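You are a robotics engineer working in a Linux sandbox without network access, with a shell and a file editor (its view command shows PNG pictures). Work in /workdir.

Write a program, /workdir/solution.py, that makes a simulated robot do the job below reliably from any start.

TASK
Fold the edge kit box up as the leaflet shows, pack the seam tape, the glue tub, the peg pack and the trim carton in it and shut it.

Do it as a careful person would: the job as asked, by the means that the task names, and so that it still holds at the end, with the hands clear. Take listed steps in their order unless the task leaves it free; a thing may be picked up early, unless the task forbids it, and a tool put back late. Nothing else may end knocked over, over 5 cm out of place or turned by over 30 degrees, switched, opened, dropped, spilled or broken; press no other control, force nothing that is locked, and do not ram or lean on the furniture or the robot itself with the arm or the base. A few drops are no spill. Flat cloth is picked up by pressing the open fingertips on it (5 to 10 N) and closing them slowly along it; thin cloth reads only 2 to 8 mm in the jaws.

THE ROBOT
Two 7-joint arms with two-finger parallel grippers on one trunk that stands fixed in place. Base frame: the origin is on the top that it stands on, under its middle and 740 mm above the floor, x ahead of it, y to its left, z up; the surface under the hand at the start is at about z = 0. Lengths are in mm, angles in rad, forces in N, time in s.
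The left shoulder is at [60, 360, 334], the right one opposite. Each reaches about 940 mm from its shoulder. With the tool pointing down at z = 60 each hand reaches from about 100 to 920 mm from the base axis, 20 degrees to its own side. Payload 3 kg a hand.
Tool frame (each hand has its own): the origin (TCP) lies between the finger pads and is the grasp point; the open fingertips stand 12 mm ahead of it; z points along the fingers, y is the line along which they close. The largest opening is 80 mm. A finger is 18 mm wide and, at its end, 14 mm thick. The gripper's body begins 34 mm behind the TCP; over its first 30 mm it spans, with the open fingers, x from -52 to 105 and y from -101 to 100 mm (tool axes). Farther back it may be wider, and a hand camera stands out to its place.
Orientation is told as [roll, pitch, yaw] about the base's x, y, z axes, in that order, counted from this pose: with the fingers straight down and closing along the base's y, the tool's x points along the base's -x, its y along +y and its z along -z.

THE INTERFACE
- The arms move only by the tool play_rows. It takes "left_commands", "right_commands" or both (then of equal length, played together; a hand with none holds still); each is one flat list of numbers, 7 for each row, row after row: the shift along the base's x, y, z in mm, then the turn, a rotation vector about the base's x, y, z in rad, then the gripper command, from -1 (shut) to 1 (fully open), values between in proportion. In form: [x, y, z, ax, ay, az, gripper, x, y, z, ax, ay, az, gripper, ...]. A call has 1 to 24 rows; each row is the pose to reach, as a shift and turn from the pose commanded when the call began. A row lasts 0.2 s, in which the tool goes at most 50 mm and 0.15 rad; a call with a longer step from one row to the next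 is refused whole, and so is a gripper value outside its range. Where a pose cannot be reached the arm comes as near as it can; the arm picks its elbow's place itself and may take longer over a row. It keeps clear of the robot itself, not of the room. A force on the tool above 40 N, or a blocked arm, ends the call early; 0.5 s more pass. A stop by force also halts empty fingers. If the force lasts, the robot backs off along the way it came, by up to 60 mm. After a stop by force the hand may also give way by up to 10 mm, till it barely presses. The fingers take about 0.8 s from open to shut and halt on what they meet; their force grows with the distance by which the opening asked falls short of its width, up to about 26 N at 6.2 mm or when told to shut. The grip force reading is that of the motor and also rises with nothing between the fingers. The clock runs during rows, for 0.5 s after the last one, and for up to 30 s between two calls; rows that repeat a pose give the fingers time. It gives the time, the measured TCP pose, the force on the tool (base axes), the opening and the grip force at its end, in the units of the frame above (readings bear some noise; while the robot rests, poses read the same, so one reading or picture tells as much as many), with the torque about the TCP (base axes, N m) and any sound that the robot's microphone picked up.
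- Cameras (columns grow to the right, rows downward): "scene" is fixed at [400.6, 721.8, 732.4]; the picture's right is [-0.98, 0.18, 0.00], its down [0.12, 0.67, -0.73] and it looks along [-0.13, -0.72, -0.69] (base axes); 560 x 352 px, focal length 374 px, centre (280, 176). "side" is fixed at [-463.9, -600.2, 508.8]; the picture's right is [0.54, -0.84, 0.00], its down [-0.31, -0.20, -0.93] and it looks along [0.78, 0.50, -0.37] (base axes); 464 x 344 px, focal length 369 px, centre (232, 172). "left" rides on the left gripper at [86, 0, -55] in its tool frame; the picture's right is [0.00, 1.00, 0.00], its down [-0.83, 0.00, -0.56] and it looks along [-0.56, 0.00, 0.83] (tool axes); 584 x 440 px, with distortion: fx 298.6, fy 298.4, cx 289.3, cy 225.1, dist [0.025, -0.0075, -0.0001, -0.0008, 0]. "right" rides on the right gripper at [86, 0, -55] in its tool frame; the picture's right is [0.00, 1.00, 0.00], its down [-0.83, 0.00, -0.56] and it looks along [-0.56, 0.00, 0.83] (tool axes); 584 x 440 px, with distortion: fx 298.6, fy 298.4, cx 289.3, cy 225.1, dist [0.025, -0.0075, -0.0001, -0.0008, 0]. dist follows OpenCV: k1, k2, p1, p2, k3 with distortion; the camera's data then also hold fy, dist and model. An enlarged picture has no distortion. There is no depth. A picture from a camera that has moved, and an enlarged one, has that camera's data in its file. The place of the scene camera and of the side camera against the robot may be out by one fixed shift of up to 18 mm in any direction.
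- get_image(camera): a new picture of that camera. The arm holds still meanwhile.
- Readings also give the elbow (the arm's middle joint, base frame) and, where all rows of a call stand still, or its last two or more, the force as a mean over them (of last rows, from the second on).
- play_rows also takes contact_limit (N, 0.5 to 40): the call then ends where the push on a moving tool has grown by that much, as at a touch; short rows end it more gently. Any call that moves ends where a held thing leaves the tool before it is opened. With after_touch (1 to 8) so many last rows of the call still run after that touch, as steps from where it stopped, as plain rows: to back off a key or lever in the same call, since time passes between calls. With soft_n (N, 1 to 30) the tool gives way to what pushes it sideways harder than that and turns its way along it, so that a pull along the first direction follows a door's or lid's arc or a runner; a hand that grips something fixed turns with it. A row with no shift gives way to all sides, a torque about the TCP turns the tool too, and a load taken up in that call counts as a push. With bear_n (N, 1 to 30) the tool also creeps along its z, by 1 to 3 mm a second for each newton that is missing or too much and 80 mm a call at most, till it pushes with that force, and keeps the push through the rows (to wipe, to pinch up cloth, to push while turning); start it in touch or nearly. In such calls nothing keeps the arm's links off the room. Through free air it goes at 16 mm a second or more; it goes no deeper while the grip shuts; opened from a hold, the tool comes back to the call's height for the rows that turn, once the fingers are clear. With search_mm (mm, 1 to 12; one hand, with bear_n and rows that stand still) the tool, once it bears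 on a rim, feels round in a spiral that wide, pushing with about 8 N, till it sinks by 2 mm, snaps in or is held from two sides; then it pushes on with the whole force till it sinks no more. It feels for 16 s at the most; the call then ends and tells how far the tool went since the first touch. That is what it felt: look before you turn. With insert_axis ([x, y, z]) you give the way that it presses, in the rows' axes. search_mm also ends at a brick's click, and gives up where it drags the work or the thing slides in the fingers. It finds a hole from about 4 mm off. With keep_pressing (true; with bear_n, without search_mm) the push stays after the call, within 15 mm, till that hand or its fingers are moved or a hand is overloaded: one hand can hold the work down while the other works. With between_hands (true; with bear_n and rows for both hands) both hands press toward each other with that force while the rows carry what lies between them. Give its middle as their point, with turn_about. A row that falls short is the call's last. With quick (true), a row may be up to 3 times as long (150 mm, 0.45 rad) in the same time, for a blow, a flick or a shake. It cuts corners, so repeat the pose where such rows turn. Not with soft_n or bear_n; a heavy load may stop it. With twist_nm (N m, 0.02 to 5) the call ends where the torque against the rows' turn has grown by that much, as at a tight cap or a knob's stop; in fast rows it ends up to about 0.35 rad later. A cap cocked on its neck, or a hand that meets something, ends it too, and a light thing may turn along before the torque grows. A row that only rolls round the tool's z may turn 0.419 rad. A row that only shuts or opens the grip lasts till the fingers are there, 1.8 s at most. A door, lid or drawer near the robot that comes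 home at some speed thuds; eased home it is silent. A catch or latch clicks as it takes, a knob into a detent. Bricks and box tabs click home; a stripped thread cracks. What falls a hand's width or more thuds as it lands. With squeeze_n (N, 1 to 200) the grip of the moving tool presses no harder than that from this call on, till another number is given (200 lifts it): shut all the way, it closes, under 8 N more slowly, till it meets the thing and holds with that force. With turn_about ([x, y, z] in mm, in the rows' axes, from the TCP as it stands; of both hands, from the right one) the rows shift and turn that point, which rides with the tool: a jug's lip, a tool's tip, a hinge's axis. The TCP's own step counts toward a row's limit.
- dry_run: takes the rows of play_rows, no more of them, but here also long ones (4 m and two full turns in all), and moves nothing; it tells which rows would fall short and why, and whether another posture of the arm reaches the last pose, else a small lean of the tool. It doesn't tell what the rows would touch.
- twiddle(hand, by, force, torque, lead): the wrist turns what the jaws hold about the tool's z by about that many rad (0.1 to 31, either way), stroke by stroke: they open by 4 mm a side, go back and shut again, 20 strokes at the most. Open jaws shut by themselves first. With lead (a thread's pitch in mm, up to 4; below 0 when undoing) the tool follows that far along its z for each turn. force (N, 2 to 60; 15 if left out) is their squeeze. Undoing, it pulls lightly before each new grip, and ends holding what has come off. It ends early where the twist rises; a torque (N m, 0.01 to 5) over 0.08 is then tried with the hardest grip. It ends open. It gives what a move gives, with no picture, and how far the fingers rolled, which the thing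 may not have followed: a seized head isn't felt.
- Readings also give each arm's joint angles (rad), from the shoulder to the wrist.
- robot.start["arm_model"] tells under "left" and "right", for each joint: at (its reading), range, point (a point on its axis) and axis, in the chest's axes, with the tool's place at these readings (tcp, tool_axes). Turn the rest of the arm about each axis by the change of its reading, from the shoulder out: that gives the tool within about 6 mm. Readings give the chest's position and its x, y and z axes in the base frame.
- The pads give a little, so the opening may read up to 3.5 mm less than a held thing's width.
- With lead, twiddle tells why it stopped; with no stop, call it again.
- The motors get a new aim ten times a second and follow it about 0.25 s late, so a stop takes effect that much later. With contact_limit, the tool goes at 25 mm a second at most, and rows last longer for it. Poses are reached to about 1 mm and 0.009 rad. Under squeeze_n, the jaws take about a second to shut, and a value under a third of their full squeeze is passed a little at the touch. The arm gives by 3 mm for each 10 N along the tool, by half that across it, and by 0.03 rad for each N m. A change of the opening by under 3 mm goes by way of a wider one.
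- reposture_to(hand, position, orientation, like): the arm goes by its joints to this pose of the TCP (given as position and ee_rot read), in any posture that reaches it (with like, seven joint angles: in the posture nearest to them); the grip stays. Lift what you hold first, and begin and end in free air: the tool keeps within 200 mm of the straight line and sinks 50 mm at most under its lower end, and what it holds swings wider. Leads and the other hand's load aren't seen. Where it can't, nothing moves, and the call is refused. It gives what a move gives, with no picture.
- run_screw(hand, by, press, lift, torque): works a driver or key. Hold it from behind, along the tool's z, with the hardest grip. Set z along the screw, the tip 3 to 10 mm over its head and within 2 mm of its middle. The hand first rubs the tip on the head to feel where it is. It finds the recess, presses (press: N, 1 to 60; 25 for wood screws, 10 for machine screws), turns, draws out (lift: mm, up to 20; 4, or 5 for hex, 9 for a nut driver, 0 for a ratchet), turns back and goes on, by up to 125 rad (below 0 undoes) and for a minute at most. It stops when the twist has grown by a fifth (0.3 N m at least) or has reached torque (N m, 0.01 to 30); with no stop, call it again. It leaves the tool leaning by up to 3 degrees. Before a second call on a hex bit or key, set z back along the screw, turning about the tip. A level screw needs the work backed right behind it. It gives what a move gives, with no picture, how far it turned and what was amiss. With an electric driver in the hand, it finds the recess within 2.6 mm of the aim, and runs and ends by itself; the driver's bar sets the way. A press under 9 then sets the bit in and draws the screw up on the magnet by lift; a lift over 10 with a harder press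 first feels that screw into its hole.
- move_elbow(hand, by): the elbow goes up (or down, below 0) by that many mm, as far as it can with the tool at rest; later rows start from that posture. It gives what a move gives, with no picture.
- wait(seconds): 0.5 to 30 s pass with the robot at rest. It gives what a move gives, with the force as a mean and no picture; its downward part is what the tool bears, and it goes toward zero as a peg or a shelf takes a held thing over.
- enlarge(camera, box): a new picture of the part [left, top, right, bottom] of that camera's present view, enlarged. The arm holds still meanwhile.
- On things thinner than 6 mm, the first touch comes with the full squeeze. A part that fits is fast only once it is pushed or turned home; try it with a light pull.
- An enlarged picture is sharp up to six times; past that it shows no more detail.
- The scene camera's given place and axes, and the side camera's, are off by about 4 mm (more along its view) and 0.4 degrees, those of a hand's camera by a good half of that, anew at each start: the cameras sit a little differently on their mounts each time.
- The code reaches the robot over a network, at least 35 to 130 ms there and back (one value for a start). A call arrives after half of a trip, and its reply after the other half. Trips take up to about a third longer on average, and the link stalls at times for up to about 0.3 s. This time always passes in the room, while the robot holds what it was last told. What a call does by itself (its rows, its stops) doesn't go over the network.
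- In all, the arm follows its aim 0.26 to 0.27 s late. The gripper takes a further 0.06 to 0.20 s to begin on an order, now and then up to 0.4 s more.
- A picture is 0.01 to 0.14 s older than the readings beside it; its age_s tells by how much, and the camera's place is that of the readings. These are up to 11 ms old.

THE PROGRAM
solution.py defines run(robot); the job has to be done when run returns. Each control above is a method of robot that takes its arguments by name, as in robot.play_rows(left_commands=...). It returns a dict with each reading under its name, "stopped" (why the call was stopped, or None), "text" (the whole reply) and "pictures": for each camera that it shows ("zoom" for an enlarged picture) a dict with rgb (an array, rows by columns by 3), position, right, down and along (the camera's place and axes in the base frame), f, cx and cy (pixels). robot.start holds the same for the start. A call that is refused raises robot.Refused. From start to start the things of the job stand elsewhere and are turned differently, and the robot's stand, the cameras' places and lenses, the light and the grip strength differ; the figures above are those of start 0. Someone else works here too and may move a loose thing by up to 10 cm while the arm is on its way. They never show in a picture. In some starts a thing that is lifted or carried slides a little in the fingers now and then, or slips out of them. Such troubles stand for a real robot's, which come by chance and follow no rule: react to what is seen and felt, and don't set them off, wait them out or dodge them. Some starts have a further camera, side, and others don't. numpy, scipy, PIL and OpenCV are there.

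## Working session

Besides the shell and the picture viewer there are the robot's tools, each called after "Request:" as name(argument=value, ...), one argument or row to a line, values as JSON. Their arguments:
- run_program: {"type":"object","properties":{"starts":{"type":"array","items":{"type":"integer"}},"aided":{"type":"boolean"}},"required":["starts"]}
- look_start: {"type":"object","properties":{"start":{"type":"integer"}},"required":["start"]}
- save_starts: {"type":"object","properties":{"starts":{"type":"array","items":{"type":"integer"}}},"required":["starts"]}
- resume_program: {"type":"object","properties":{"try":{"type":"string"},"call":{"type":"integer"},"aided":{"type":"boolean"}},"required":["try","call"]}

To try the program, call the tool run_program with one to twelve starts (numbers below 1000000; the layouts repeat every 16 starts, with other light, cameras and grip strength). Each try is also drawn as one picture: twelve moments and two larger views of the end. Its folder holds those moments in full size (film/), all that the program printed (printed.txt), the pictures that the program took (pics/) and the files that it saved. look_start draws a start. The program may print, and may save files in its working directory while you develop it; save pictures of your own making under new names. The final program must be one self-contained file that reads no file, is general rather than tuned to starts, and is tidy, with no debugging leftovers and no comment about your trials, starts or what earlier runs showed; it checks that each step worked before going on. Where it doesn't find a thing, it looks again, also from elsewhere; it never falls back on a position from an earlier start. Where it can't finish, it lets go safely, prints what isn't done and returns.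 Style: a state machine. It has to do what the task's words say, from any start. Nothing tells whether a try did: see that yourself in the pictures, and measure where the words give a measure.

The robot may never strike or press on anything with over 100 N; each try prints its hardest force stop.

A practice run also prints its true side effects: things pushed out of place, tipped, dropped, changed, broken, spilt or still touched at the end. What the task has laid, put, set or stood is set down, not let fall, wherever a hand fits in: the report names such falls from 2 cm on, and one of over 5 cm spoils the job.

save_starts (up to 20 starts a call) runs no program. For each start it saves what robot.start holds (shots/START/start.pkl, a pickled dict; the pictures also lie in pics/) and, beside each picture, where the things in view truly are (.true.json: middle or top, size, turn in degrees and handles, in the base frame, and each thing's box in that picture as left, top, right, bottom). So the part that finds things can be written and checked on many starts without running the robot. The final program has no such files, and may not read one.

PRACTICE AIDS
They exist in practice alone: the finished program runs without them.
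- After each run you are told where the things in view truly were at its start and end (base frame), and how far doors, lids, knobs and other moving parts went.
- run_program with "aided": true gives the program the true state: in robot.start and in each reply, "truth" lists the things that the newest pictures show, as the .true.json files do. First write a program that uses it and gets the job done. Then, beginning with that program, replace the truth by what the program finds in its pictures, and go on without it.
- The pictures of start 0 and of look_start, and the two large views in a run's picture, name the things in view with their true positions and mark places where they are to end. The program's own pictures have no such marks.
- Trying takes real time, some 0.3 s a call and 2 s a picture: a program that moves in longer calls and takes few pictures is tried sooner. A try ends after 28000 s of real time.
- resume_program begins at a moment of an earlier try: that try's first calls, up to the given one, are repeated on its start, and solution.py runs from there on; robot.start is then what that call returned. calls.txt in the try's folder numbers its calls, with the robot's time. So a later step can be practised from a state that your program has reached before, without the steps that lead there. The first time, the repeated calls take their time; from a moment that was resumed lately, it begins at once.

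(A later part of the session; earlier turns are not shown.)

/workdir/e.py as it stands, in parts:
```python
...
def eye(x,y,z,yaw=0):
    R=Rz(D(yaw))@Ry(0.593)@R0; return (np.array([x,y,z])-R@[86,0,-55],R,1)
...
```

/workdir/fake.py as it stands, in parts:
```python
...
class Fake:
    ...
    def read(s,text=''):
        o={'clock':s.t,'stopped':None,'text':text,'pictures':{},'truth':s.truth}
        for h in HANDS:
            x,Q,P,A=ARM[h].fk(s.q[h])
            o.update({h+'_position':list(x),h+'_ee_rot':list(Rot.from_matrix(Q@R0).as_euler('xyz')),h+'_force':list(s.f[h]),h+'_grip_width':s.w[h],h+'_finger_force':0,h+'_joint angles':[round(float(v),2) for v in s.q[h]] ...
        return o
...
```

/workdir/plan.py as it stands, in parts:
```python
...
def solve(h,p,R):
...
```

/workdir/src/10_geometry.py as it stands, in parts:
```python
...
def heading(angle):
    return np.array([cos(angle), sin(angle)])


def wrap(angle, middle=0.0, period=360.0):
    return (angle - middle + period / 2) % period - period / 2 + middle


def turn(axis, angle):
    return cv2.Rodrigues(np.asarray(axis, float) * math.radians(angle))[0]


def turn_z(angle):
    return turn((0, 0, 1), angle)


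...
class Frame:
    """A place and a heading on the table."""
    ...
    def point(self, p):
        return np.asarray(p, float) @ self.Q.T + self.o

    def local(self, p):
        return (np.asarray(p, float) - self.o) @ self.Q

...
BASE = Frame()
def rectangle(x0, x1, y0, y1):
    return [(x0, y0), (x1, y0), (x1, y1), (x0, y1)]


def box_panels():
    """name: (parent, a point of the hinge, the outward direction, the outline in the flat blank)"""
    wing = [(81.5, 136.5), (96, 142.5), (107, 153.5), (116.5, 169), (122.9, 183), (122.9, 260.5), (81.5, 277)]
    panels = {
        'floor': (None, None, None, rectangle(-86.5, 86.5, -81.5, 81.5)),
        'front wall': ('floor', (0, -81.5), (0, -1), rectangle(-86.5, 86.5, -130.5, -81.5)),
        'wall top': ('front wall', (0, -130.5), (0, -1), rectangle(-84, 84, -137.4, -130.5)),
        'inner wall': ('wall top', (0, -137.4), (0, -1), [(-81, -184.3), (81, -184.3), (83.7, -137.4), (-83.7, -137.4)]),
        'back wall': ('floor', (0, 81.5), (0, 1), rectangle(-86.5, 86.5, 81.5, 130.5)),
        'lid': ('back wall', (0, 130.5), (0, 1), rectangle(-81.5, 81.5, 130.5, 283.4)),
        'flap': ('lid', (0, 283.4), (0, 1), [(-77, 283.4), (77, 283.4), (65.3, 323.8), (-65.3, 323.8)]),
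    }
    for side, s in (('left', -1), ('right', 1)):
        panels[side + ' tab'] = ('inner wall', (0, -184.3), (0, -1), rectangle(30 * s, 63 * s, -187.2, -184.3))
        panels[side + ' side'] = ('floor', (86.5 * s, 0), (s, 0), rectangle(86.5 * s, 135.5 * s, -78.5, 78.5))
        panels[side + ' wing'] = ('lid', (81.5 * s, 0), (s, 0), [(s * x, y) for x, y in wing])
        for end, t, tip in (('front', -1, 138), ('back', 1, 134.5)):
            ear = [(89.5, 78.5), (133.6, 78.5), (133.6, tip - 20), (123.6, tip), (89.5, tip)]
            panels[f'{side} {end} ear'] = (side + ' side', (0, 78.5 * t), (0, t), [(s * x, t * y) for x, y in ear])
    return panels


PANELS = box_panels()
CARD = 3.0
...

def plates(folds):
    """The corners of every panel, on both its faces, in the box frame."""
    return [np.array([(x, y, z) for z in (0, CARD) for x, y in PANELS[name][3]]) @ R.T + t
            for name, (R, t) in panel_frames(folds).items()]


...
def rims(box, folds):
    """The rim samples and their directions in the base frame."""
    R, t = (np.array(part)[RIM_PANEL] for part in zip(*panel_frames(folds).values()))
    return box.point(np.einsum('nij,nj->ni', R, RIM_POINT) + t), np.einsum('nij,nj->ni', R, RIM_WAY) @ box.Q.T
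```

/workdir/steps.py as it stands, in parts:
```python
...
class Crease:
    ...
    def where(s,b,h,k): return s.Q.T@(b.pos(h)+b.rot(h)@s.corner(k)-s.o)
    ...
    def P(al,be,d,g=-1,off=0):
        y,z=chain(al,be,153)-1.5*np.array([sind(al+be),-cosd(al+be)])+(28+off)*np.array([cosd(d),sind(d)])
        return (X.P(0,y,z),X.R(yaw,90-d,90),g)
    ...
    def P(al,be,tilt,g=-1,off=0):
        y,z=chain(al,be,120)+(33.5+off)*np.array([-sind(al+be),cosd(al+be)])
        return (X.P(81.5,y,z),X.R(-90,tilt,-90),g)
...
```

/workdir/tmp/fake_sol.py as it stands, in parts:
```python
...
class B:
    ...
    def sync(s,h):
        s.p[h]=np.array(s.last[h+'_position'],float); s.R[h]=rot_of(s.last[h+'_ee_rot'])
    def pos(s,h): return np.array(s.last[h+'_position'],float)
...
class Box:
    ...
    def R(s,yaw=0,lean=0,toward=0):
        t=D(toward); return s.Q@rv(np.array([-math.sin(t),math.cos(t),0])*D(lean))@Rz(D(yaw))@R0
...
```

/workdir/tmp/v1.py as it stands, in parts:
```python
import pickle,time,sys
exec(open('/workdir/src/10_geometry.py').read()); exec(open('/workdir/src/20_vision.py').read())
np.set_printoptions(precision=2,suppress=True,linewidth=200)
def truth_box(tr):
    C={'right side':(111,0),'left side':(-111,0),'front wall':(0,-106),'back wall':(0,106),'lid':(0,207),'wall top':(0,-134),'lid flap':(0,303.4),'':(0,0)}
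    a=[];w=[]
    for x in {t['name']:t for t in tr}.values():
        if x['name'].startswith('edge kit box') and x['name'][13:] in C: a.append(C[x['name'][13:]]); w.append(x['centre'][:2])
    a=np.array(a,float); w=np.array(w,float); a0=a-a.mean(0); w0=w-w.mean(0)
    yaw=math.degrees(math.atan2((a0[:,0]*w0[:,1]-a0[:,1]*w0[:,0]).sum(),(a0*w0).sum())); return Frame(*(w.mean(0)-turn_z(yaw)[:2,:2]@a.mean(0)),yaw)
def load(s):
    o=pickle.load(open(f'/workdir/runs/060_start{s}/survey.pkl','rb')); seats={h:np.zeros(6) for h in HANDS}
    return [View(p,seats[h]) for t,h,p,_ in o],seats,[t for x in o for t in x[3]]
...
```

View /workdir/tmp/v.png

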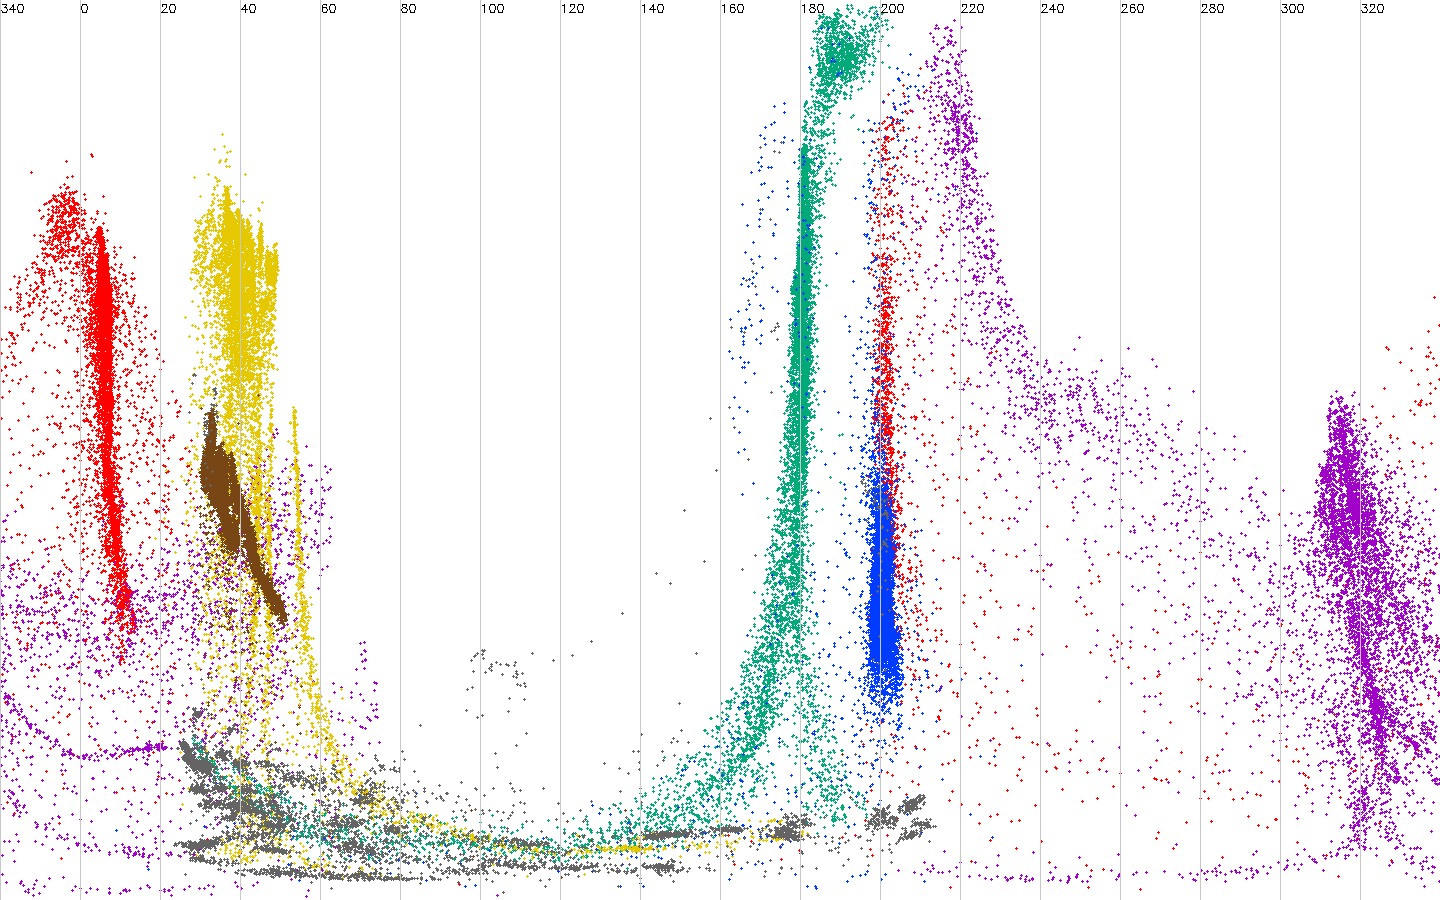

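```bash
cd /workdir; python3 - <<'EOF'
s=open('src/10_geometry.py').read()
s=s.rstrip('\n')+'''


class Item(namedtuple('Item', 'name length width height hole colour berth slide')):
    """A thing to pack. It is set down at its berth in the box frame and then slid along x."""

    @property
    def round(self):
        return self.length == self.width

    def outline(self):
        if self.round:
            return circle(self.width / 2)
        return rectangle(-self.length / 2, self.length / 2, -self.width / 2, self.width / 2)


ITEMS = (Item('seam tape', 54, 54, 19, 32, (3, 14, 0.25), (15, 44), 35),
         Item('glue tub', 50, 50, 23, 0, (315, 30, 0.15), (-24, 46), 0),
         Item('peg pack', 80, 40, 22, 0, (174, 14, 0.2), (3, -24), -56),
         Item('trim carton', 70, 45, 20, 0, (43, 10, 0.56), (18, -25), 0))
LEAFLET = rectangle(-96, 96, -210, 210)


'''
s=s.replace('''def box_panels():''','''def circle(radius):
    return [radius * heading(angle) for angle in range(0, 360, 10)]


def box_panels():''')
open('src/10_geometry.py','w').write(s)
EOF
cat > src/20_vision.py <<'EOF'
# ---------------------------------------------------------------- vision

TABLE_BALANCE = np.array([0.74, 1.0, 1.13], np.float32)   # red, green and blue of the table in neutral light
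TABLE_COLOUR = (202, 10, 0.17)                            # hue, its spread and the least saturation
CARD_COLOUR = (38, 16, 0.24)


def sample(image, uv, outside=0.0):
    """Bilinear look-up at the pixel places uv, an array of rows by columns by 2."""
    uv = (uv - 0.5).astype(np.float32)
    return cv2.remap(image, uv[..., 0], uv[..., 1], cv2.INTER_LINEAR, borderValue=(outside,) * 3)


class View:
    """A hand camera's picture. `seat` is that camera's mounting error: a shift in mm, then a turn in degrees."""

    def __init__(self, picture, seat):
        self.seat = seat
        self.origin = np.array(picture['position'], float)
        self.axes = Rotation.from_matrix([picture[k] for k in ('right', 'down', 'along')]).as_matrix()
        self.focal = np.array([picture['f'], picture.get('fy', picture['f'])])
        self.centre = np.array([picture['cx'], picture['cy']])
        self.dist = picture.get('dist', np.zeros(5))
        rgb = cv2.GaussianBlur(picture['rgb'].astype(np.float32), (0, 0), 0.7)
        self.hsv = cv2.cvtColor(rgb / 255, cv2.COLOR_RGB2HSV)
        bluish = rgb[self.coloured(203, 35, 0.08) > 0] + 1
        if len(bluish) > 10000:
            rgb *= TABLE_BALANCE / np.median(bluish / bluish[:, 1:2], 0)
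            self.hsv = cv2.cvtColor(rgb / 255, cv2.COLOR_RGB2HSV)
        self.warmth = rgb[..., 0] - rgb[..., 2]
        self.tint = self.warmth / (rgb.sum(2) + 30)
        self.table, self.card = self.coloured(*TABLE_COLOUR), self.coloured(*CARD_COLOUR)

    def coloured(self, hue, spread, saturation):
        near = np.abs(wrap(self.hsv[..., 0] - hue)) < spread
        return (near & (self.hsv[..., 1] > saturation) & (self.hsv[..., 2] > 0.07)).astype(np.float32)

    def evidence(self, item):
        """1 where the picture has the item's colour, -1 where it has that of something else, otherwise 0."""
        own = self.coloured(*item.colour)
        others = [self.table] + [self.coloured(*other.colour) for other in ITEMS if other != item]
        if abs(item.colour[0] - CARD_COLOUR[0]) > CARD_COLOUR[1]:
            others.append(self.card)
        return np.where(own > 0, own, -np.max(others, 0))

    def project(self, points):
        q = ((points - self.origin) @ self.axes.T - self.seat[:3]) @ turn(self.seat[3:], 1.0)
        x, y = (np.clip(q[..., k] / np.maximum(q[..., 2], 1.0), -1.6, 1.6) for k in (0, 1))
        k1, k2, p1, p2, k3 = self.dist
        r2 = x * x + y * y
        gain = 1 + r2 * (k1 + r2 * (k2 + r2 * k3))
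        bent = (x * gain + 2 * p1 * x * y + p2 * (r2 + 2 * x * x), y * gain + p1 * (r2 + 2 * y * y) + 2 * p2 * x * y)
        return np.stack(bent, -1) * self.focal + self.centre

    def silhouette(self, bodies, zoom=1):
        """The mask of convex bodies, each given by its corners."""
        mask = np.zeros(np.multiply(self.table.shape, zoom), np.uint8)
        pixels = np.int32((self.project(np.vstack(bodies)) * zoom - 0.5) * 16)
        for corners in np.split(pixels, np.cumsum([len(body) for body in bodies])[:-1]):
            cv2.fillConvexPoly(mask, cv2.convexHull(corners), 1, shift=4)
        return mask

    def edges(self, box, folds, reach):
        """Seek the card's edge against the table within `reach` pixels of the box's expected outline.

        Gives the rim samples at which it is found, the normals there and the places found, and all rim samples
        at which it should show.
        """
        points, ways = rims(box, folds)
        uv = self.project(points)
        along = self.project(points + ways) - uv
        normal = along[:, ::-1] * (1, -1) / (np.linalg.norm(along, axis=1, keepdims=True) + 1e-9)
        mask = self.silhouette(plates(box, folds), zoom=4)
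        steps = np.array([-4, -2, -0.5, 0.5, 2, 4])
        covered = sample(mask, 4 * (uv[:, None] + steps[:, None] * normal[:, None]), 1) > 0
        ahead = ~covered[:, 3:].any(1) & covered[:, :3].all(1)
        behind = ~covered[:, :3].any(1) & covered[:, 3:].all(1)
        normal[behind] *= -1
        index = np.flatnonzero(ahead | behind)
        if not len(index):
            return index, normal[index], uv[index], index
        uv, normal = uv[index], normal[index]
        steps = np.arange(-reach - 3, reach + 3.1, 0.5)
        line = uv[:, None] + steps[:, None] * normal[:, None]
        warmth, tint = sample(self.warmth, line), sample(self.tint, line)
        table, card = sample(self.table, line), sample(self.card, line)
        drop = (warmth[:, 4:-8] - warmth[:, 8:-4]) * (card[:, :-12] > 0.5) * (tint[:, 12:] < -0.02)
        best, row = drop.argmax(1), np.arange(len(index))
        window = warmth[row[:, None], best[:, None] + np.arange(2, 11)]
        share = (window - window[:, -1:]) / np.maximum(window[:, :1] - window[:, -1:], 1e-3)
        offset = steps[best + 2] + 0.5 * np.clip(share, 0, 1).sum(1) - 0.25
        found = drop[row, best] > 8
        in_sight = (table + card)[:, [2 * reach, 2 * reach + 12]].min(1) > 0.5
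        return index[found], normal[found], (uv + offset[:, None] * normal)[found], index[found | in_sight]


class Grid:
    """A level grid onto which pictures are laid, and in which outlines are sought."""

    def __init__(self, low, high, cell):
        self.low, self.cell = np.array(low, float), cell
        self.shape = tuple(np.round((high - self.low) / cell).astype(int) + 1)

    def places(self, height=0.0):
        return np.dstack([np.stack(np.indices(self.shape), -1) * self.cell + self.low, np.full(self.shape, height)])

    def layers(self, views, pick, height=0.0):
        places = self.places(height)
        return np.array([sample(pick(view), view.project(places)) for view in views])

    def at(self, layer, point):
        return layer[tuple(np.clip(np.round((point[:2] - self.low) / self.cell), 0, np.subtract(self.shape, 1)).astype(int))]

    def draw(self, *outlines):
        mask = np.zeros(self.shape, np.uint8)
        for outline in outlines:
            cells = (np.asarray(outline)[:, :2] - self.low) / self.cell
            cv2.fillConvexPoly(mask, cv2.convexHull(np.int32(np.round(cells[:, ::-1] * 16))), 1, shift=4)
        return mask

    def grow(self, mask, margin):
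        return np.uint8(cv2.distanceTransform(1 - mask, cv2.DIST_L2, 5) * self.cell <= margin)

    def match(self, evidence, outlines, yaws, band, hole=0.0, flank=(0.0, 0.0)):
        """The score and place at which the outlines cover the most evidence and the band round them the least.

        A round hole in the middle and the strip that a shift by `flank` sweeps count for neither.
        """
        outlines = [np.asarray(outline)[:, :2] for outline in outlines]
        half = np.linalg.norm(np.vstack(outlines), axis=1).max() + band + np.linalg.norm(flank)
        half = np.full(2, math.ceil(half / self.cell) * self.cell)
        stamp, best = Grid(-half, half, self.cell), (-np.inf, None)
        for yaw in yaws:
            turned = [outline @ turn_z(yaw)[:2, :2].T for outline in outlines]
            top = stamp.draw(*turned) & (np.linalg.norm(stamp.places(), axis=2) >= hole / 2)
            whole = stamp.draw(*(np.vstack([outline, outline + flank]) for outline in turned))
            ring = stamp.grow(whole, band) - whole
            score = cv2.filter2D(evidence, -1, np.float32(top / top.sum() - ring / ring.sum()),
                                 borderType=cv2.BORDER_CONSTANT)
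            if score.max() > best[0]:
                peak = np.unravel_index(score.argmax(), score.shape)
                best = (float(score.max()), Frame(*(self.low + np.multiply(peak, self.cell)), yaw))
        return best


TABLE = Grid((-120, -860), (720, 660), 4.0)
Fit = namedtuple('Fit', 'box folds matched share')


def search_item(views, item):
    """How well the item shows anywhere on the table, and its rough place."""
    layers = TABLE.layers(views, lambda view: view.evidence(item), item.height)
    evidence = layers.sum(0) / (np.abs(layers).sum(0) + 0.3)
    return TABLE.match(evidence, [item.outline()], [0] if item.round else range(-90, 90, 10), 12, item.hole)


def fit_item(view, item, near, foot=0.0, reach=45.0):
    """How well the item shows about the given place, standing at the height `foot`, and its exact place."""
    grid = Grid(near.o[:2] - reach - 55, near.o[:2] + reach + 55, 1.0)
    evidence = grid.layers([view], lambda view: view.evidence(item), foot + item.height)[0]
    evidence += 0.3 * (1 - np.abs(evidence))
    flank = (view.origin - near.o)[:2] * item.height / (view.origin[2] - foot)
    score, place = grid.match(evidence, [item.outline()], [0] if item.round else range(-90, 90, 6), 6, item.hole, flank)
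    if not item.round:
        score, place = grid.match(evidence, [item.outline()], place.yaw + np.arange(-4, 5), 6, item.hole, flank)
    return score, place


def search_leaflet(views):
    """The place of the leaflet, a tall tent that stands on the table and faces the robot."""
    table = TABLE.layers(views, lambda view: view.table).max(0)
    card = TABLE.layers(views, lambda view: view.card).max(0)
    evidence = (1 - 2 * table - card * (1 - table)) * (np.abs(TABLE.places()[..., 0] - 520) < 130)
    return TABLE.match(np.float32(evidence), [LEAFLET], range(-24, 25, 3), 30)[1]


def search_box(views, folds):
    """The rough place at which the box's footprint best covers the card that is seen."""
    evidence = np.clip(TABLE.layers(views, lambda view: view.card - 2 * view.table).sum(0), -1, 1)
    return TABLE.match(evidence, plates(BASE, folds), range(-90, 91, 5), 24)[1]


def align_box(views, box, folds, free=()):
    """Shift and turn the box and its free folds, in ever smaller steps, till it covers the most card."""
    evidence = [view.card - view.table for view in views]

    def cover(x):
        bodies = plates(Frame(*x[:3]), {**folds, **dict(zip(free, x[3:]))})
        return sum(cv2.sumElems(layer * view.silhouette(bodies))[0] for view, layer in zip(views, evidence))

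    x = np.array([*box.o[:2], box.yaw] + [folds.get(name, 0.0) for name in free])
    best = cover(x)
    for size in (12, 12, 6, 6, 3):
        for step in np.diag([size, size, size / 3] + [size / 2] * len(free)):
            for signed in (step, -step):
                for _ in range(5):
                    score = cover(x + signed)
                    if score < best + 10:
                        break
                    x, best = x + signed, score
    return Frame(*x[:3]), {**folds, **dict(zip(free, x[3:]))}


def fit_box(views, box, folds, free=(), seats=(), reaches=(10, 6, 4, 3, 3)):
    """Fit the box's place, the free fold angles and the given camera seats to the card's outline."""
    def unpack(x):
        for k, seat in enumerate(seats):
            seat[:] = x[3 + len(free) + 6 * k:][:6]
        return Frame(*x[:3]), {**folds, **dict(zip(free, x[3:]))}

    def misses(x, seen):
        points = rims(*unpack(x))[0]
        return np.concatenate([((view.project(points[index]) - uv) * normal).sum(1)
                               for view, (index, normal, uv, _) in zip(views, seen)])

    prior = np.array([*box.o[:2], box.yaw] + [folds.get(name, 0.0) for name in free] + [0.0] * 6 * len(seats))
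    spread = np.array([30, 30, 10] + [3] * len(free) + [1.5, 1.5, 3, 0.15, 0.15, 0.15] * len(seats))
    x = prior.copy()
    for reach in reaches:
        seen = [view.edges(*unpack(x), reach) for view in views]
        miss = misses(x, seen)
        slope = np.stack([(misses(x + step, seen) - miss) / 0.05 for step in 0.05 * np.eye(len(x))], 1)
        change = np.zeros(len(x))
        for scale in np.geomspace(reach, reach / 4, 5):
            weighted = slope.T / (1 + ((miss + slope @ change) / scale) ** 2)
            change = -np.linalg.solve(weighted @ slope + np.diag(spread ** -2.0),
                                      weighted @ miss + (x - prior) / spread ** 2)
        x += change
    matched = int((np.abs(misses(x, seen)) < 1.5).sum())
    return Fit(*unpack(x), matched, matched / max(1, sum(len(s[3]) for s in seen)))


EOF
python3 - <<'EOF'
s=open('/workdir/src/10_geometry.py').read()
s=s.replace('''def plates(folds):
    """The corners of every panel, on both its faces, in the box frame."""
    return [np.array([(x, y, z) for z in (0, CARD) for x, y in PANELS[name][3]]) @ R.T + t
''','''def plates(box, folds):
    """The corners of every panel, on both its faces, in the base frame."""
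    return [box.point(np.array([(x, y, z) for z in (0, CARD) for x, y in PANELS[name][3]]) @ R.T + t)
''')
open('/workdir/src/10_geometry.py','w').write(s)
EOF
cat > tmp/v7.py <<'EOF'
import sys; sys.path.insert(0,'tmp')
from v1 import *
for s in(0,1,2,5,7,10,14,15):
    t=time.time(); V,seats,tr=load(s); T=truth_box(tr); tt={x['name']:x for x in tr}
    B=search_box(V,{}); t1=time.time()
    A,_=align_box(V,B,{}); t2=time.time()
    f=fit_box(V,A,{},seats=list(seats.values()))
    print(s,'coarse',T.local(B.o)[:2],round(B.yaw-T.yaw,1),'align',T.local(A.o)[:2],'fine',T.local(f.box.o)[:2],round(f.box.yaw-T.yaw,2),f.matched,round(f.share,2),round(t1-t,1),round(t2-t1,1),round(time.time()-t2,1))
    L=search_leaflet(V); l=tt['box leaflet']; print('   leaflet',L.o[:2]-l['centre'][:2],L.yaw-l['yaw']-90)
    for it in ITEMS:
        t=time.time(); sc,P=search_item(V,it); g=tt[it.name]; o=f'   {it.name[:5]} {sc:.2f} {P.o[:2]-g["centre"][:2]} {0 if it.round else wrap(P.yaw-g["yaw"],0,180):.0f} |'
        for v in V:
            uv=v.project(P.o)
            if 40<uv[0]<540 and 40<uv[1]<290 and np.linalg.norm(v.origin-P.o)<480:
                sc,Q=fit_item(v,it,P); e=Q.o[:2]-g['centre'][:2]; o+=f' {sc:.2f}({e[0]:.0f},{e[1]:.0f},{0 if it.round else wrap(Q.yaw-g["yaw"],0,180):.0f})'
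        print(o,round(time.time()-t,1))
EOF
python3 tmp/v7.py
```

```text
0 coarse [-3.69  0.61] -1.9 align [0.34 1.93] fine [-0.36  0.05] 0.1 1186 0.98 0.5 0.1 0.1
   leaflet [ -28. -731.] 9.0
   seam  1.52 [1. 1.] 0 | 1.51(0,1,0) 1.60(-1,0,0) 1.75(-1,1,0) 0.2
   glue  1.35 [-2.  1.] 0 | 1.40(0,0,0) 0.2
   peg p 1.34 [ 1. -1.] -2 | 0.2
   trim  1.55 [-2. -1.] 2 | 1.73(1,0,0) 1.83(0,1,0) 0.5
1 coarse [-2.09 -0.52] 0.9 align [-2.09 -0.52] fine [-0.69 -0.04] -0.02 1340 1.0 0.5 0.1 0.1
   leaflet [-2. -3.] 1.0
   seam  1.19 [ 0. -1.] 0 | 0.1
   glue  1.08 [-1.  4.] 0 | 0.1
   peg p 1.32 [-4.  3.] -5 | 1.81(0,-1,0) 0.4
   trim  0.81 [1. 5.] 0 | 0.2
2 coarse [ 1.44 -0.26] -0.4 align [ 1.44 -0.26] fine [-0.53 -1.39] 0.02 1208 1.0 0.5 0.1 0.2
   leaflet [-1. -2.] 1.0
   seam  1.49 [ 0. -1.] 0 | 1.71(-1,1,0) 1.62(0,-1,0) 1.70(0,0,0) 0.2
   glue  1.21 [ 0. -2.] 0 | 1.40(0,-1,0) 0.2
   peg p 1.50 [-2.  1.] 1 | 1.84(0,0,0) 0.3
   trim  0.77 [-2.  2.] 0 | 1.03(-1,0,1) 0.3
5 coarse [3.69 3.03] 2.6 align [0.72 2.63] fine [-0.31  0.16] 0.08 1170 1.0 0.5 0.1 0.1
   leaflet [3. 1.] 0.0
   seam  1.52 [2. 1.] 0 | 1.55(0,-1,0) 1.53(0,0,0) 1.68(0,1,0) 0.2
   glue  1.32 [1. 0.] 0 | 1.43(1,1,0) 0.2
   peg p 1.50 [-3.  3.] -3 | 1.80(1,0,1) 1.79(-1,1,0) 1.82(-2,0,0) 0.8
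   trim  1.56 [-3.  2.] 2 | 1.76(0,2,1) 1.79(0,1,0) 0.6
7 coarse [0.65 2.15] -1.3 align [ 1.29 -2.05] fine [0.03 0.86] -0.03 1096 0.99 0.5 0.1 0.2
   leaflet [4. 0.] 0.0
   seam  1.49 [0. 0.] 0 | 1.65(0,2,0) 1.72(0,1,0) 0.2
   glue  1.43 [-1.  2.] 0 | 1.48(-2,0,0) 1.56(-1,0,0) 1.46(-1,1,0) 0.2
   peg p 1.48 [2. 2.] 1 | 1.80(-2,1,1) 1.81(-1,2,0) 1.78(0,1,0) 1.83(-1,1,0) 0.8
   trim  0.93 [0. 1.] -2 | 1.04(-2,0,0) 1.08(-1,2,0) 1.14(-1,-1,2) 1.26(-1,2,0) 0.8
10 coarse [ 1.18 -0.25] 1.8 align [ 1.18 -0.25] fine [-0.37 -1.  ] -0.04 1103 0.98 0.5 0.1 0.2
   leaflet [ -32. -990.] -10.0
   seam  1.49 [1. 1.] 0 | 1.69(-2,-1,0) 1.76(-2,-1,0) 0.2
   glue  1.34 [-2.  1.] 0 | 1.50(-1,-2,0) 1.52(-1,-2,0) 1.46(-1,-1,0) 0.2
   peg p 1.54 [-2.  1.] 3 | 1.75(0,0,0) 0.3
   trim  1.30 [ 1. -1.] -2 | 0.2
14 coarse [-1.28  0.39] 2.0 align [-1.28  0.39] fine [-0.35  0.1 ] -0.02 1221 0.99 0.5 0.1 0.2
   leaflet [0. 0.] -1.0
   seam  1.47 [0. 2.] 0 | 1.56(-1,1,0) 1.63(-2,0,0) 1.80(-2,1,0) 0.2
   glue  1.35 [-1. -1.] 0 | 1.57(-2,0,0) 1.60(-1,0,0) 0.2
   peg p 1.47 [-1.  1.] -6 | 1.82(-1,1,1) 1.85(0,1,0) 1.81(-1,1,1) 0.8
   trim  1.59 [-3.  1.] 1 | 1.71(0,0,-1) 1.78(-1,1,0) 0.5
15 coarse [2.06 1.79] 0.6 align [-0.85  2.53] fine [-0.4   0.41] -0.05 1195 1.0 0.5 0.1 0.2
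   leaflet [ -45. -805.] 2.0
   seam  1.40 [-1.  0.] 0 | 1.42(-1,0,0) 1.48(-1,0,0) 1.50(-1,-3,0) 1.65(-1,1,0) 0.2
   glue  1.32 [0. 4.] 0 | 1.26(0,1,0) 0.2
   peg p 1.52 [-2.  2.] 2 | 1.80(0,1,0) 0.4
   trim  1.60 [ 0. -1.] 1 | 1.52(0,1,-3) 1.67(0,-1,-2) 1.59(-1,1,0) 0.6
```

```bash
cd /workdir; python3 - <<'EOF'
s=open('/workdir/src/20_vision.py').read()
s=s.replace('''    table = TABLE.layers(views, lambda view: view.table).max(0)
    card = TABLE.layers(views, lambda view: view.card).max(0)
    evidence = (1 - 2 * table - card * (1 - table)) * (np.abs(TABLE.places()[..., 0] - 520) < 130)
    return TABLE.match(np.float32(evidence), [LEAFLET], range(-24, 25, 3), 30)[1]
''','''    table = TABLE.layers(views, lambda view: view.table).max(0)
    card = TABLE.layers(views, lambda view: view.card).sum(0) > 2
    return TABLE.match(1 - 2 * np.maximum(table, card), [LEAFLET], range(-24, 25, 3), 30)[1]
''')
open('/workdir/src/20_vision.py','w').write(s)
EOF
cat > tmp/v4.py <<'EOF'
import sys; sys.path.insert(0,'tmp')
from v1 import *
import PIL.Image as I
rows=[]
for s in(0,1,2,5,7,10,14,15):
    V,seats,tr=load(s); l={x['name']:x for x in tr}['box leaflet']
    f0=TABLE.layers(V,lambda v:v.table,0).max(0); c=TABLE.layers(V,lambda v:v.card,0).sum(0)>2
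    L=search_leaflet(V); print(s,L.o[:2]-l['centre'][:2],L.yaw-l['yaw']-90)
    m=np.dstack([f0*255,c*255,TABLE.draw(L.point([(*p,0) for p in LEAFLET]))*200])
    rows.append(m[::-1,::-1])
im=np.hstack([np.vstack(rows[:4]),np.vstack(rows[4:])])
I.fromarray(np.uint8(np.clip(im,0,255))).save('tmp/v.png')
EOF
python3 tmp/v4.py
```

```text
0 [80. 69.] 9.0
1 [ 70. -79.] -5.0
2 [75. 50.] 4.0
5 [7. 5.] 0.0
7 [4. 0.] 0.0
10 [4. 2.] -1.0
14 [4. 0.] -1.0
15 [ 7. 83.] -1.0
```

View /workdir/tmp/v.png

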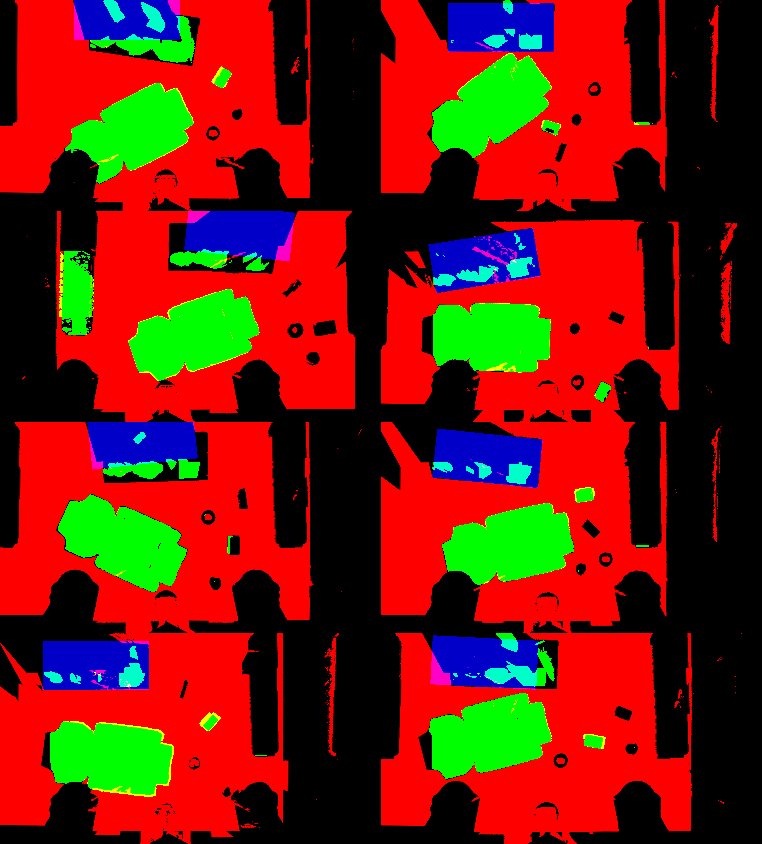

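```bash
cd /workdir; python3 - <<'EOF'
s=open('/workdir/src/20_vision.py').read()
a=s.index('def search_leaflet'); b=s.index('def search_box')
s=s[:a]+'''def bare_table(views, box, folds):
    """The mask of the table that is seen bare or lies under the box."""
    seen = np.uint8(TABLE.layers(views, lambda view: view.table).max(0) > 0.5)
    return seen | TABLE.grow(TABLE.draw(*plates(box, folds)), 12)


def search_leaflet(bare):
    """The place of the leaflet, a tall tent that stands on the table and faces the robot."""
    return TABLE.match(1 - 2 * np.float32(bare), [LEAFLET], range(-24, 25, 3), 30)[1]


'''+s[b:]
open('/workdir/src/20_vision.py','w').write(s)
EOF
cat > tmp/v4.py <<'EOF'
import sys; sys.path.insert(0,'tmp')
from v1 import *
for s in(0,1,2,5,7,10,14,15):
    V,seats,tr=load(s); l={x['name']:x for x in tr}['box leaflet']
    b=bare_table(V,truth_box(tr),{}); L=search_leaflet(b); print(s,L.o[:2]-l['centre'][:2],L.yaw-l['yaw']-90,[TABLE.places()[:,0,0][np.flatnonzero(b[:,int((y+860)/4)])[-1]] for y in(-250,-550)])
EOF
python3 tmp/v4.py; sed -n 1,200p runs/059_start1/log.txt | cut -c1-250; ls runs/059_start1
```

```text
0 [4. 1.] 0.0 [np.float64(720.0), np.float64(236.0)]
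1 [ 2. -7.] -2.0 [np.float64(532.0), np.float64(720.0)]
2 [ 3. -2.] 1.0 [np.float64(720.0), np.float64(232.0)]
[305.   23.9   0. ] -19.288725338668897
1 t610/16 start L(-8.7,92.7,32.7) F(-0.7,2.0,0.9) R(34.4,-77.0,55.5) F(-1.0,1.0,18.2) | RS=89 RBE=92 LBE=90 FW=89 WT=90 IW=90 BW=88 LID=76 RLW=90 LLW=90 LF=100 | 305,24,-19  q5 1.6,2.0 el 465
2 t611/18 standing L(-8.7,92.7,32.4) F(-0.1,1.5,0.5) R(34.6,-78.0,56.3) F(-1.2,1.1,12.2) | RS=89 RBE=92 LBE=90 FW=89 WT=90 IW=90 BW=88 LID=76 RLW=90 LLW=90 LF=98 | 305,24,-19 t1  q5 1.6,2.0 el 467
3 t614/21 over L(-14.5,17.9,96.0) F(-0.5,0.8,-0.4) R(34.7,-78.0,56.3) F(-0.5,0.7,8.9) | RS=89 LS=89 RBE=92 LBE=89 FW=89 WT=90 IW=90 BW=86 LID=78 RLW=90 LLW=90 LF=96 | 305,24,-19  q5 1.4,2.0 el 537
4 t617/24 swing 74 L(-14.4,11.7,70.3) F(0.5,1.1,4.8) R(34.8,-78.5,55.7) F(-0.5,0.7,11.6) | RS=89 LS=89 RBE=92 LBE=89 FW=89 WT=90 IW=90 BW=86 LID=82 RLW=90 LLW=90 LF=93 | 305,24,-19  q5 1.6,2.0 el 497
5 t618/25 swing 78 L(-14.6,10.6,65.6) F(-1.5,2.0,3.1) R(34.7,-78.8,55.7) F(0.6,-0.8,9.0) | RS=89 LS=89 RBE=92 LBE=89 FW=89 WT=90 IW=90 BW=87 LID=85 RLW=90 LLW=90 LF=91 | 305,24,-19  q5 1.6,2.0 el 486
6 t619/26 swing 81 L(-14.4,9.8,60.9) F(0.2,0.2,1.3) R(34.7,-78.8,55.7) F(-0.8,-0.8,9.7) | RS=89 LS=89 RBE=92 LBE=89 FW=89 WT=90 IW=90 BW=87 LID=89 RLW=90 LLW=89 LF=90 | 305,24,-19  q5 1.6,2.0 el 477
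7 t620/28 swing 84 L(-13.4,9.1,56.7) F(0.2,0.1,0.4) R(34.7,-78.8,55.7) F(-0.1,-0.7,9.2) | RS=89 LS=89 RBE=89 LBE=89 FW=89 WT=90 IW=90 BW=87 LID=92 RLW=90 LLW=89 LF=87 | 305,24,-19  q5 1.6,2.0 el 475
   resync right [-0.8  0.3 -2.9]
9 t623/34 right off L(-13.3,8.9,56.7) F(-0.4,-0.4,-0.7) R(33.8,-128.8,92.8) F(-0.1,0.1,-0.1) | RS=89 LS=89 RBE=89 LBE=89 FW=89 WT=90 IW=90 BW=87 LID=92 RLW=90 LLW=89 LF=87 | 305,24,-19  q5 1.6,1.8 el 535
10 t625/37 down L(-13.8,8.2,53.0) F(-2.9,2.0,15.6) R(33.9,-128.9,92.8) F(0.2,0.2,-0.1) | RS=90 LS=90 RBE=89 LBE=89 FW=89 WT=90 IW=90 BW=88 LID=94 RLW=90 LLW=89 LF=86 | 305,24,-19  q5 1.7,1.8 el 530
11 t627/40 pressed L(-13.7,8.8,53.2) F(-1.8,0.6,8.7) R(33.9,-128.9,92.7) F(0.1,-0.1,0.0) | RS=90 LS=90 RBE=89 LBE=89 FW=89 WT=90 IW=90 BW=88 LID=95 RLW=90 LLW=89 LF=85 | 305,24,-19  q5 1.6,1.8 el 529
   resync left [ 0.   0.  -2.8]
14 t634/49 easing L(-13.6,8.7,53.4) F(-0.2,-0.4,0.9) | RS=90 LS=90 RBE=89 LBE=89 FW=89 WT=90 IW=90 BW=88 LID=95 RLW=90 LLW=89 LF=85 | 305,24,-19  q5 1.6,1.8 el 531
16 t637/51 easing L(-13.6,8.7,56.0) F(0.1,-0.1,0.2) | RS=90 LS=90 RBE=89 LBE=89 FW=89 WT=90 IW=90 BW=88 LID=95 RLW=90 LLW=89 LF=85 | 305,24,-19  q5 1.6,1.8 el 533
18 t639/53 easing L(-13.6,8.7,58.4) F(-0.2,0.1,-0.0) | RS=90 LS=90 RBE=89 LBE=89 FW=89 WT=90 IW=90 BW=88 LID=95 RLW=90 LLW=89 LF=85 | 305,24,-19  q5 1.6,1.8 el 533
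20 t643/55 easing L(-14.5,8.2,68.8) F(0.1,-0.2,0.1) | RS=90 LS=90 RBE=89 LBE=89 FW=89 WT=90 IW=90 BW=88 LID=95 RLW=90 LLW=89 LF=85 | 305,24,-19  q5 1.6,1.8 el 550
22 t645/59 off L(-14.4,68.7,199.4) F(-0.7,-0.4,-0.2) R(33.9,-128.9,92.7) F(-0.3,-0.4,-0.4) | RS=90 LS=90 RBE=89 LBE=90 FW=89 WT=90 IW=90 BW=88 LID=95 RLW=90 LLW=89 LF=85 | 305,24,-19  q5 0.5,1.8 el 761
661.1 Lbackear=89.5 Llidwing=89.3 Lside=89.7 Rlidwing=89.7 Rside=89.7 backwall=87.6 frontwall=89.4 innerwall=89.7 lid=94.9 lidflap=84.8 walltop=89.5 | box 305,24 -19
676.7 Lbackear=89.5 Llidwing=89.3 Lside=89.7 Rlidwing=89.7 Rside=89.7 backwall=87.6 frontwall=89.4 innerwall=89.7 lid=94.9 lidflap=84.8 walltop=89.5 | box 305,24 -19
692.4 Lbackear=89.5 Llidwing=89.3 Lside=89.7 Rlidwing=89.7 Rside=89.7 backwall=87.6 frontwall=89.4 innerwall=89.7 lid=94.9 lidflap=84.8 walltop=89.5 | box 305,24 -19
708.0 Lbackear=89.5 Llidwing=89.3 Lside=89.7 Rlidwing=89.7 Rside=89.7 backwall=87.6 frontwall=89.4 innerwall=89.7 lid=94.9 lidflap=84.8 walltop=89.5 | box 305,24 -19
723.6 Lbackear=89.5 Llidwing=89.3 Lside=89.7 Rlidwing=89.7 Rside=89.7 backwall=87.6 frontwall=89.4 innerwall=89.7 lid=94.9 lidflap=84.8 walltop=89.5 | box 305,24 -19
calls.txt
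film
film.png
log.txt
pics
printed.txt
solution.pyTraceback (most recent call last):
  File "/workdir/tmp/v4.py", line 5, in <module>
    b=bare_table(V,truth_box(tr),{}); L=search_leaflet(b); print(s,L.o[:2]-l['centre'][:2],L.yaw-l['yaw']-90,[TABLE.places()[:,0,0][np.flatnonzero(b[:,int((y+860)/4)])[-1]] for y in(-250,-550)])
                                                                                                                                    ~~~~~~~~~~~~~~~~~~~~~~~~~~~~~~~~~~~^^^^
IndexError: index -1 is out of bounds for axis 0 with size 0
```

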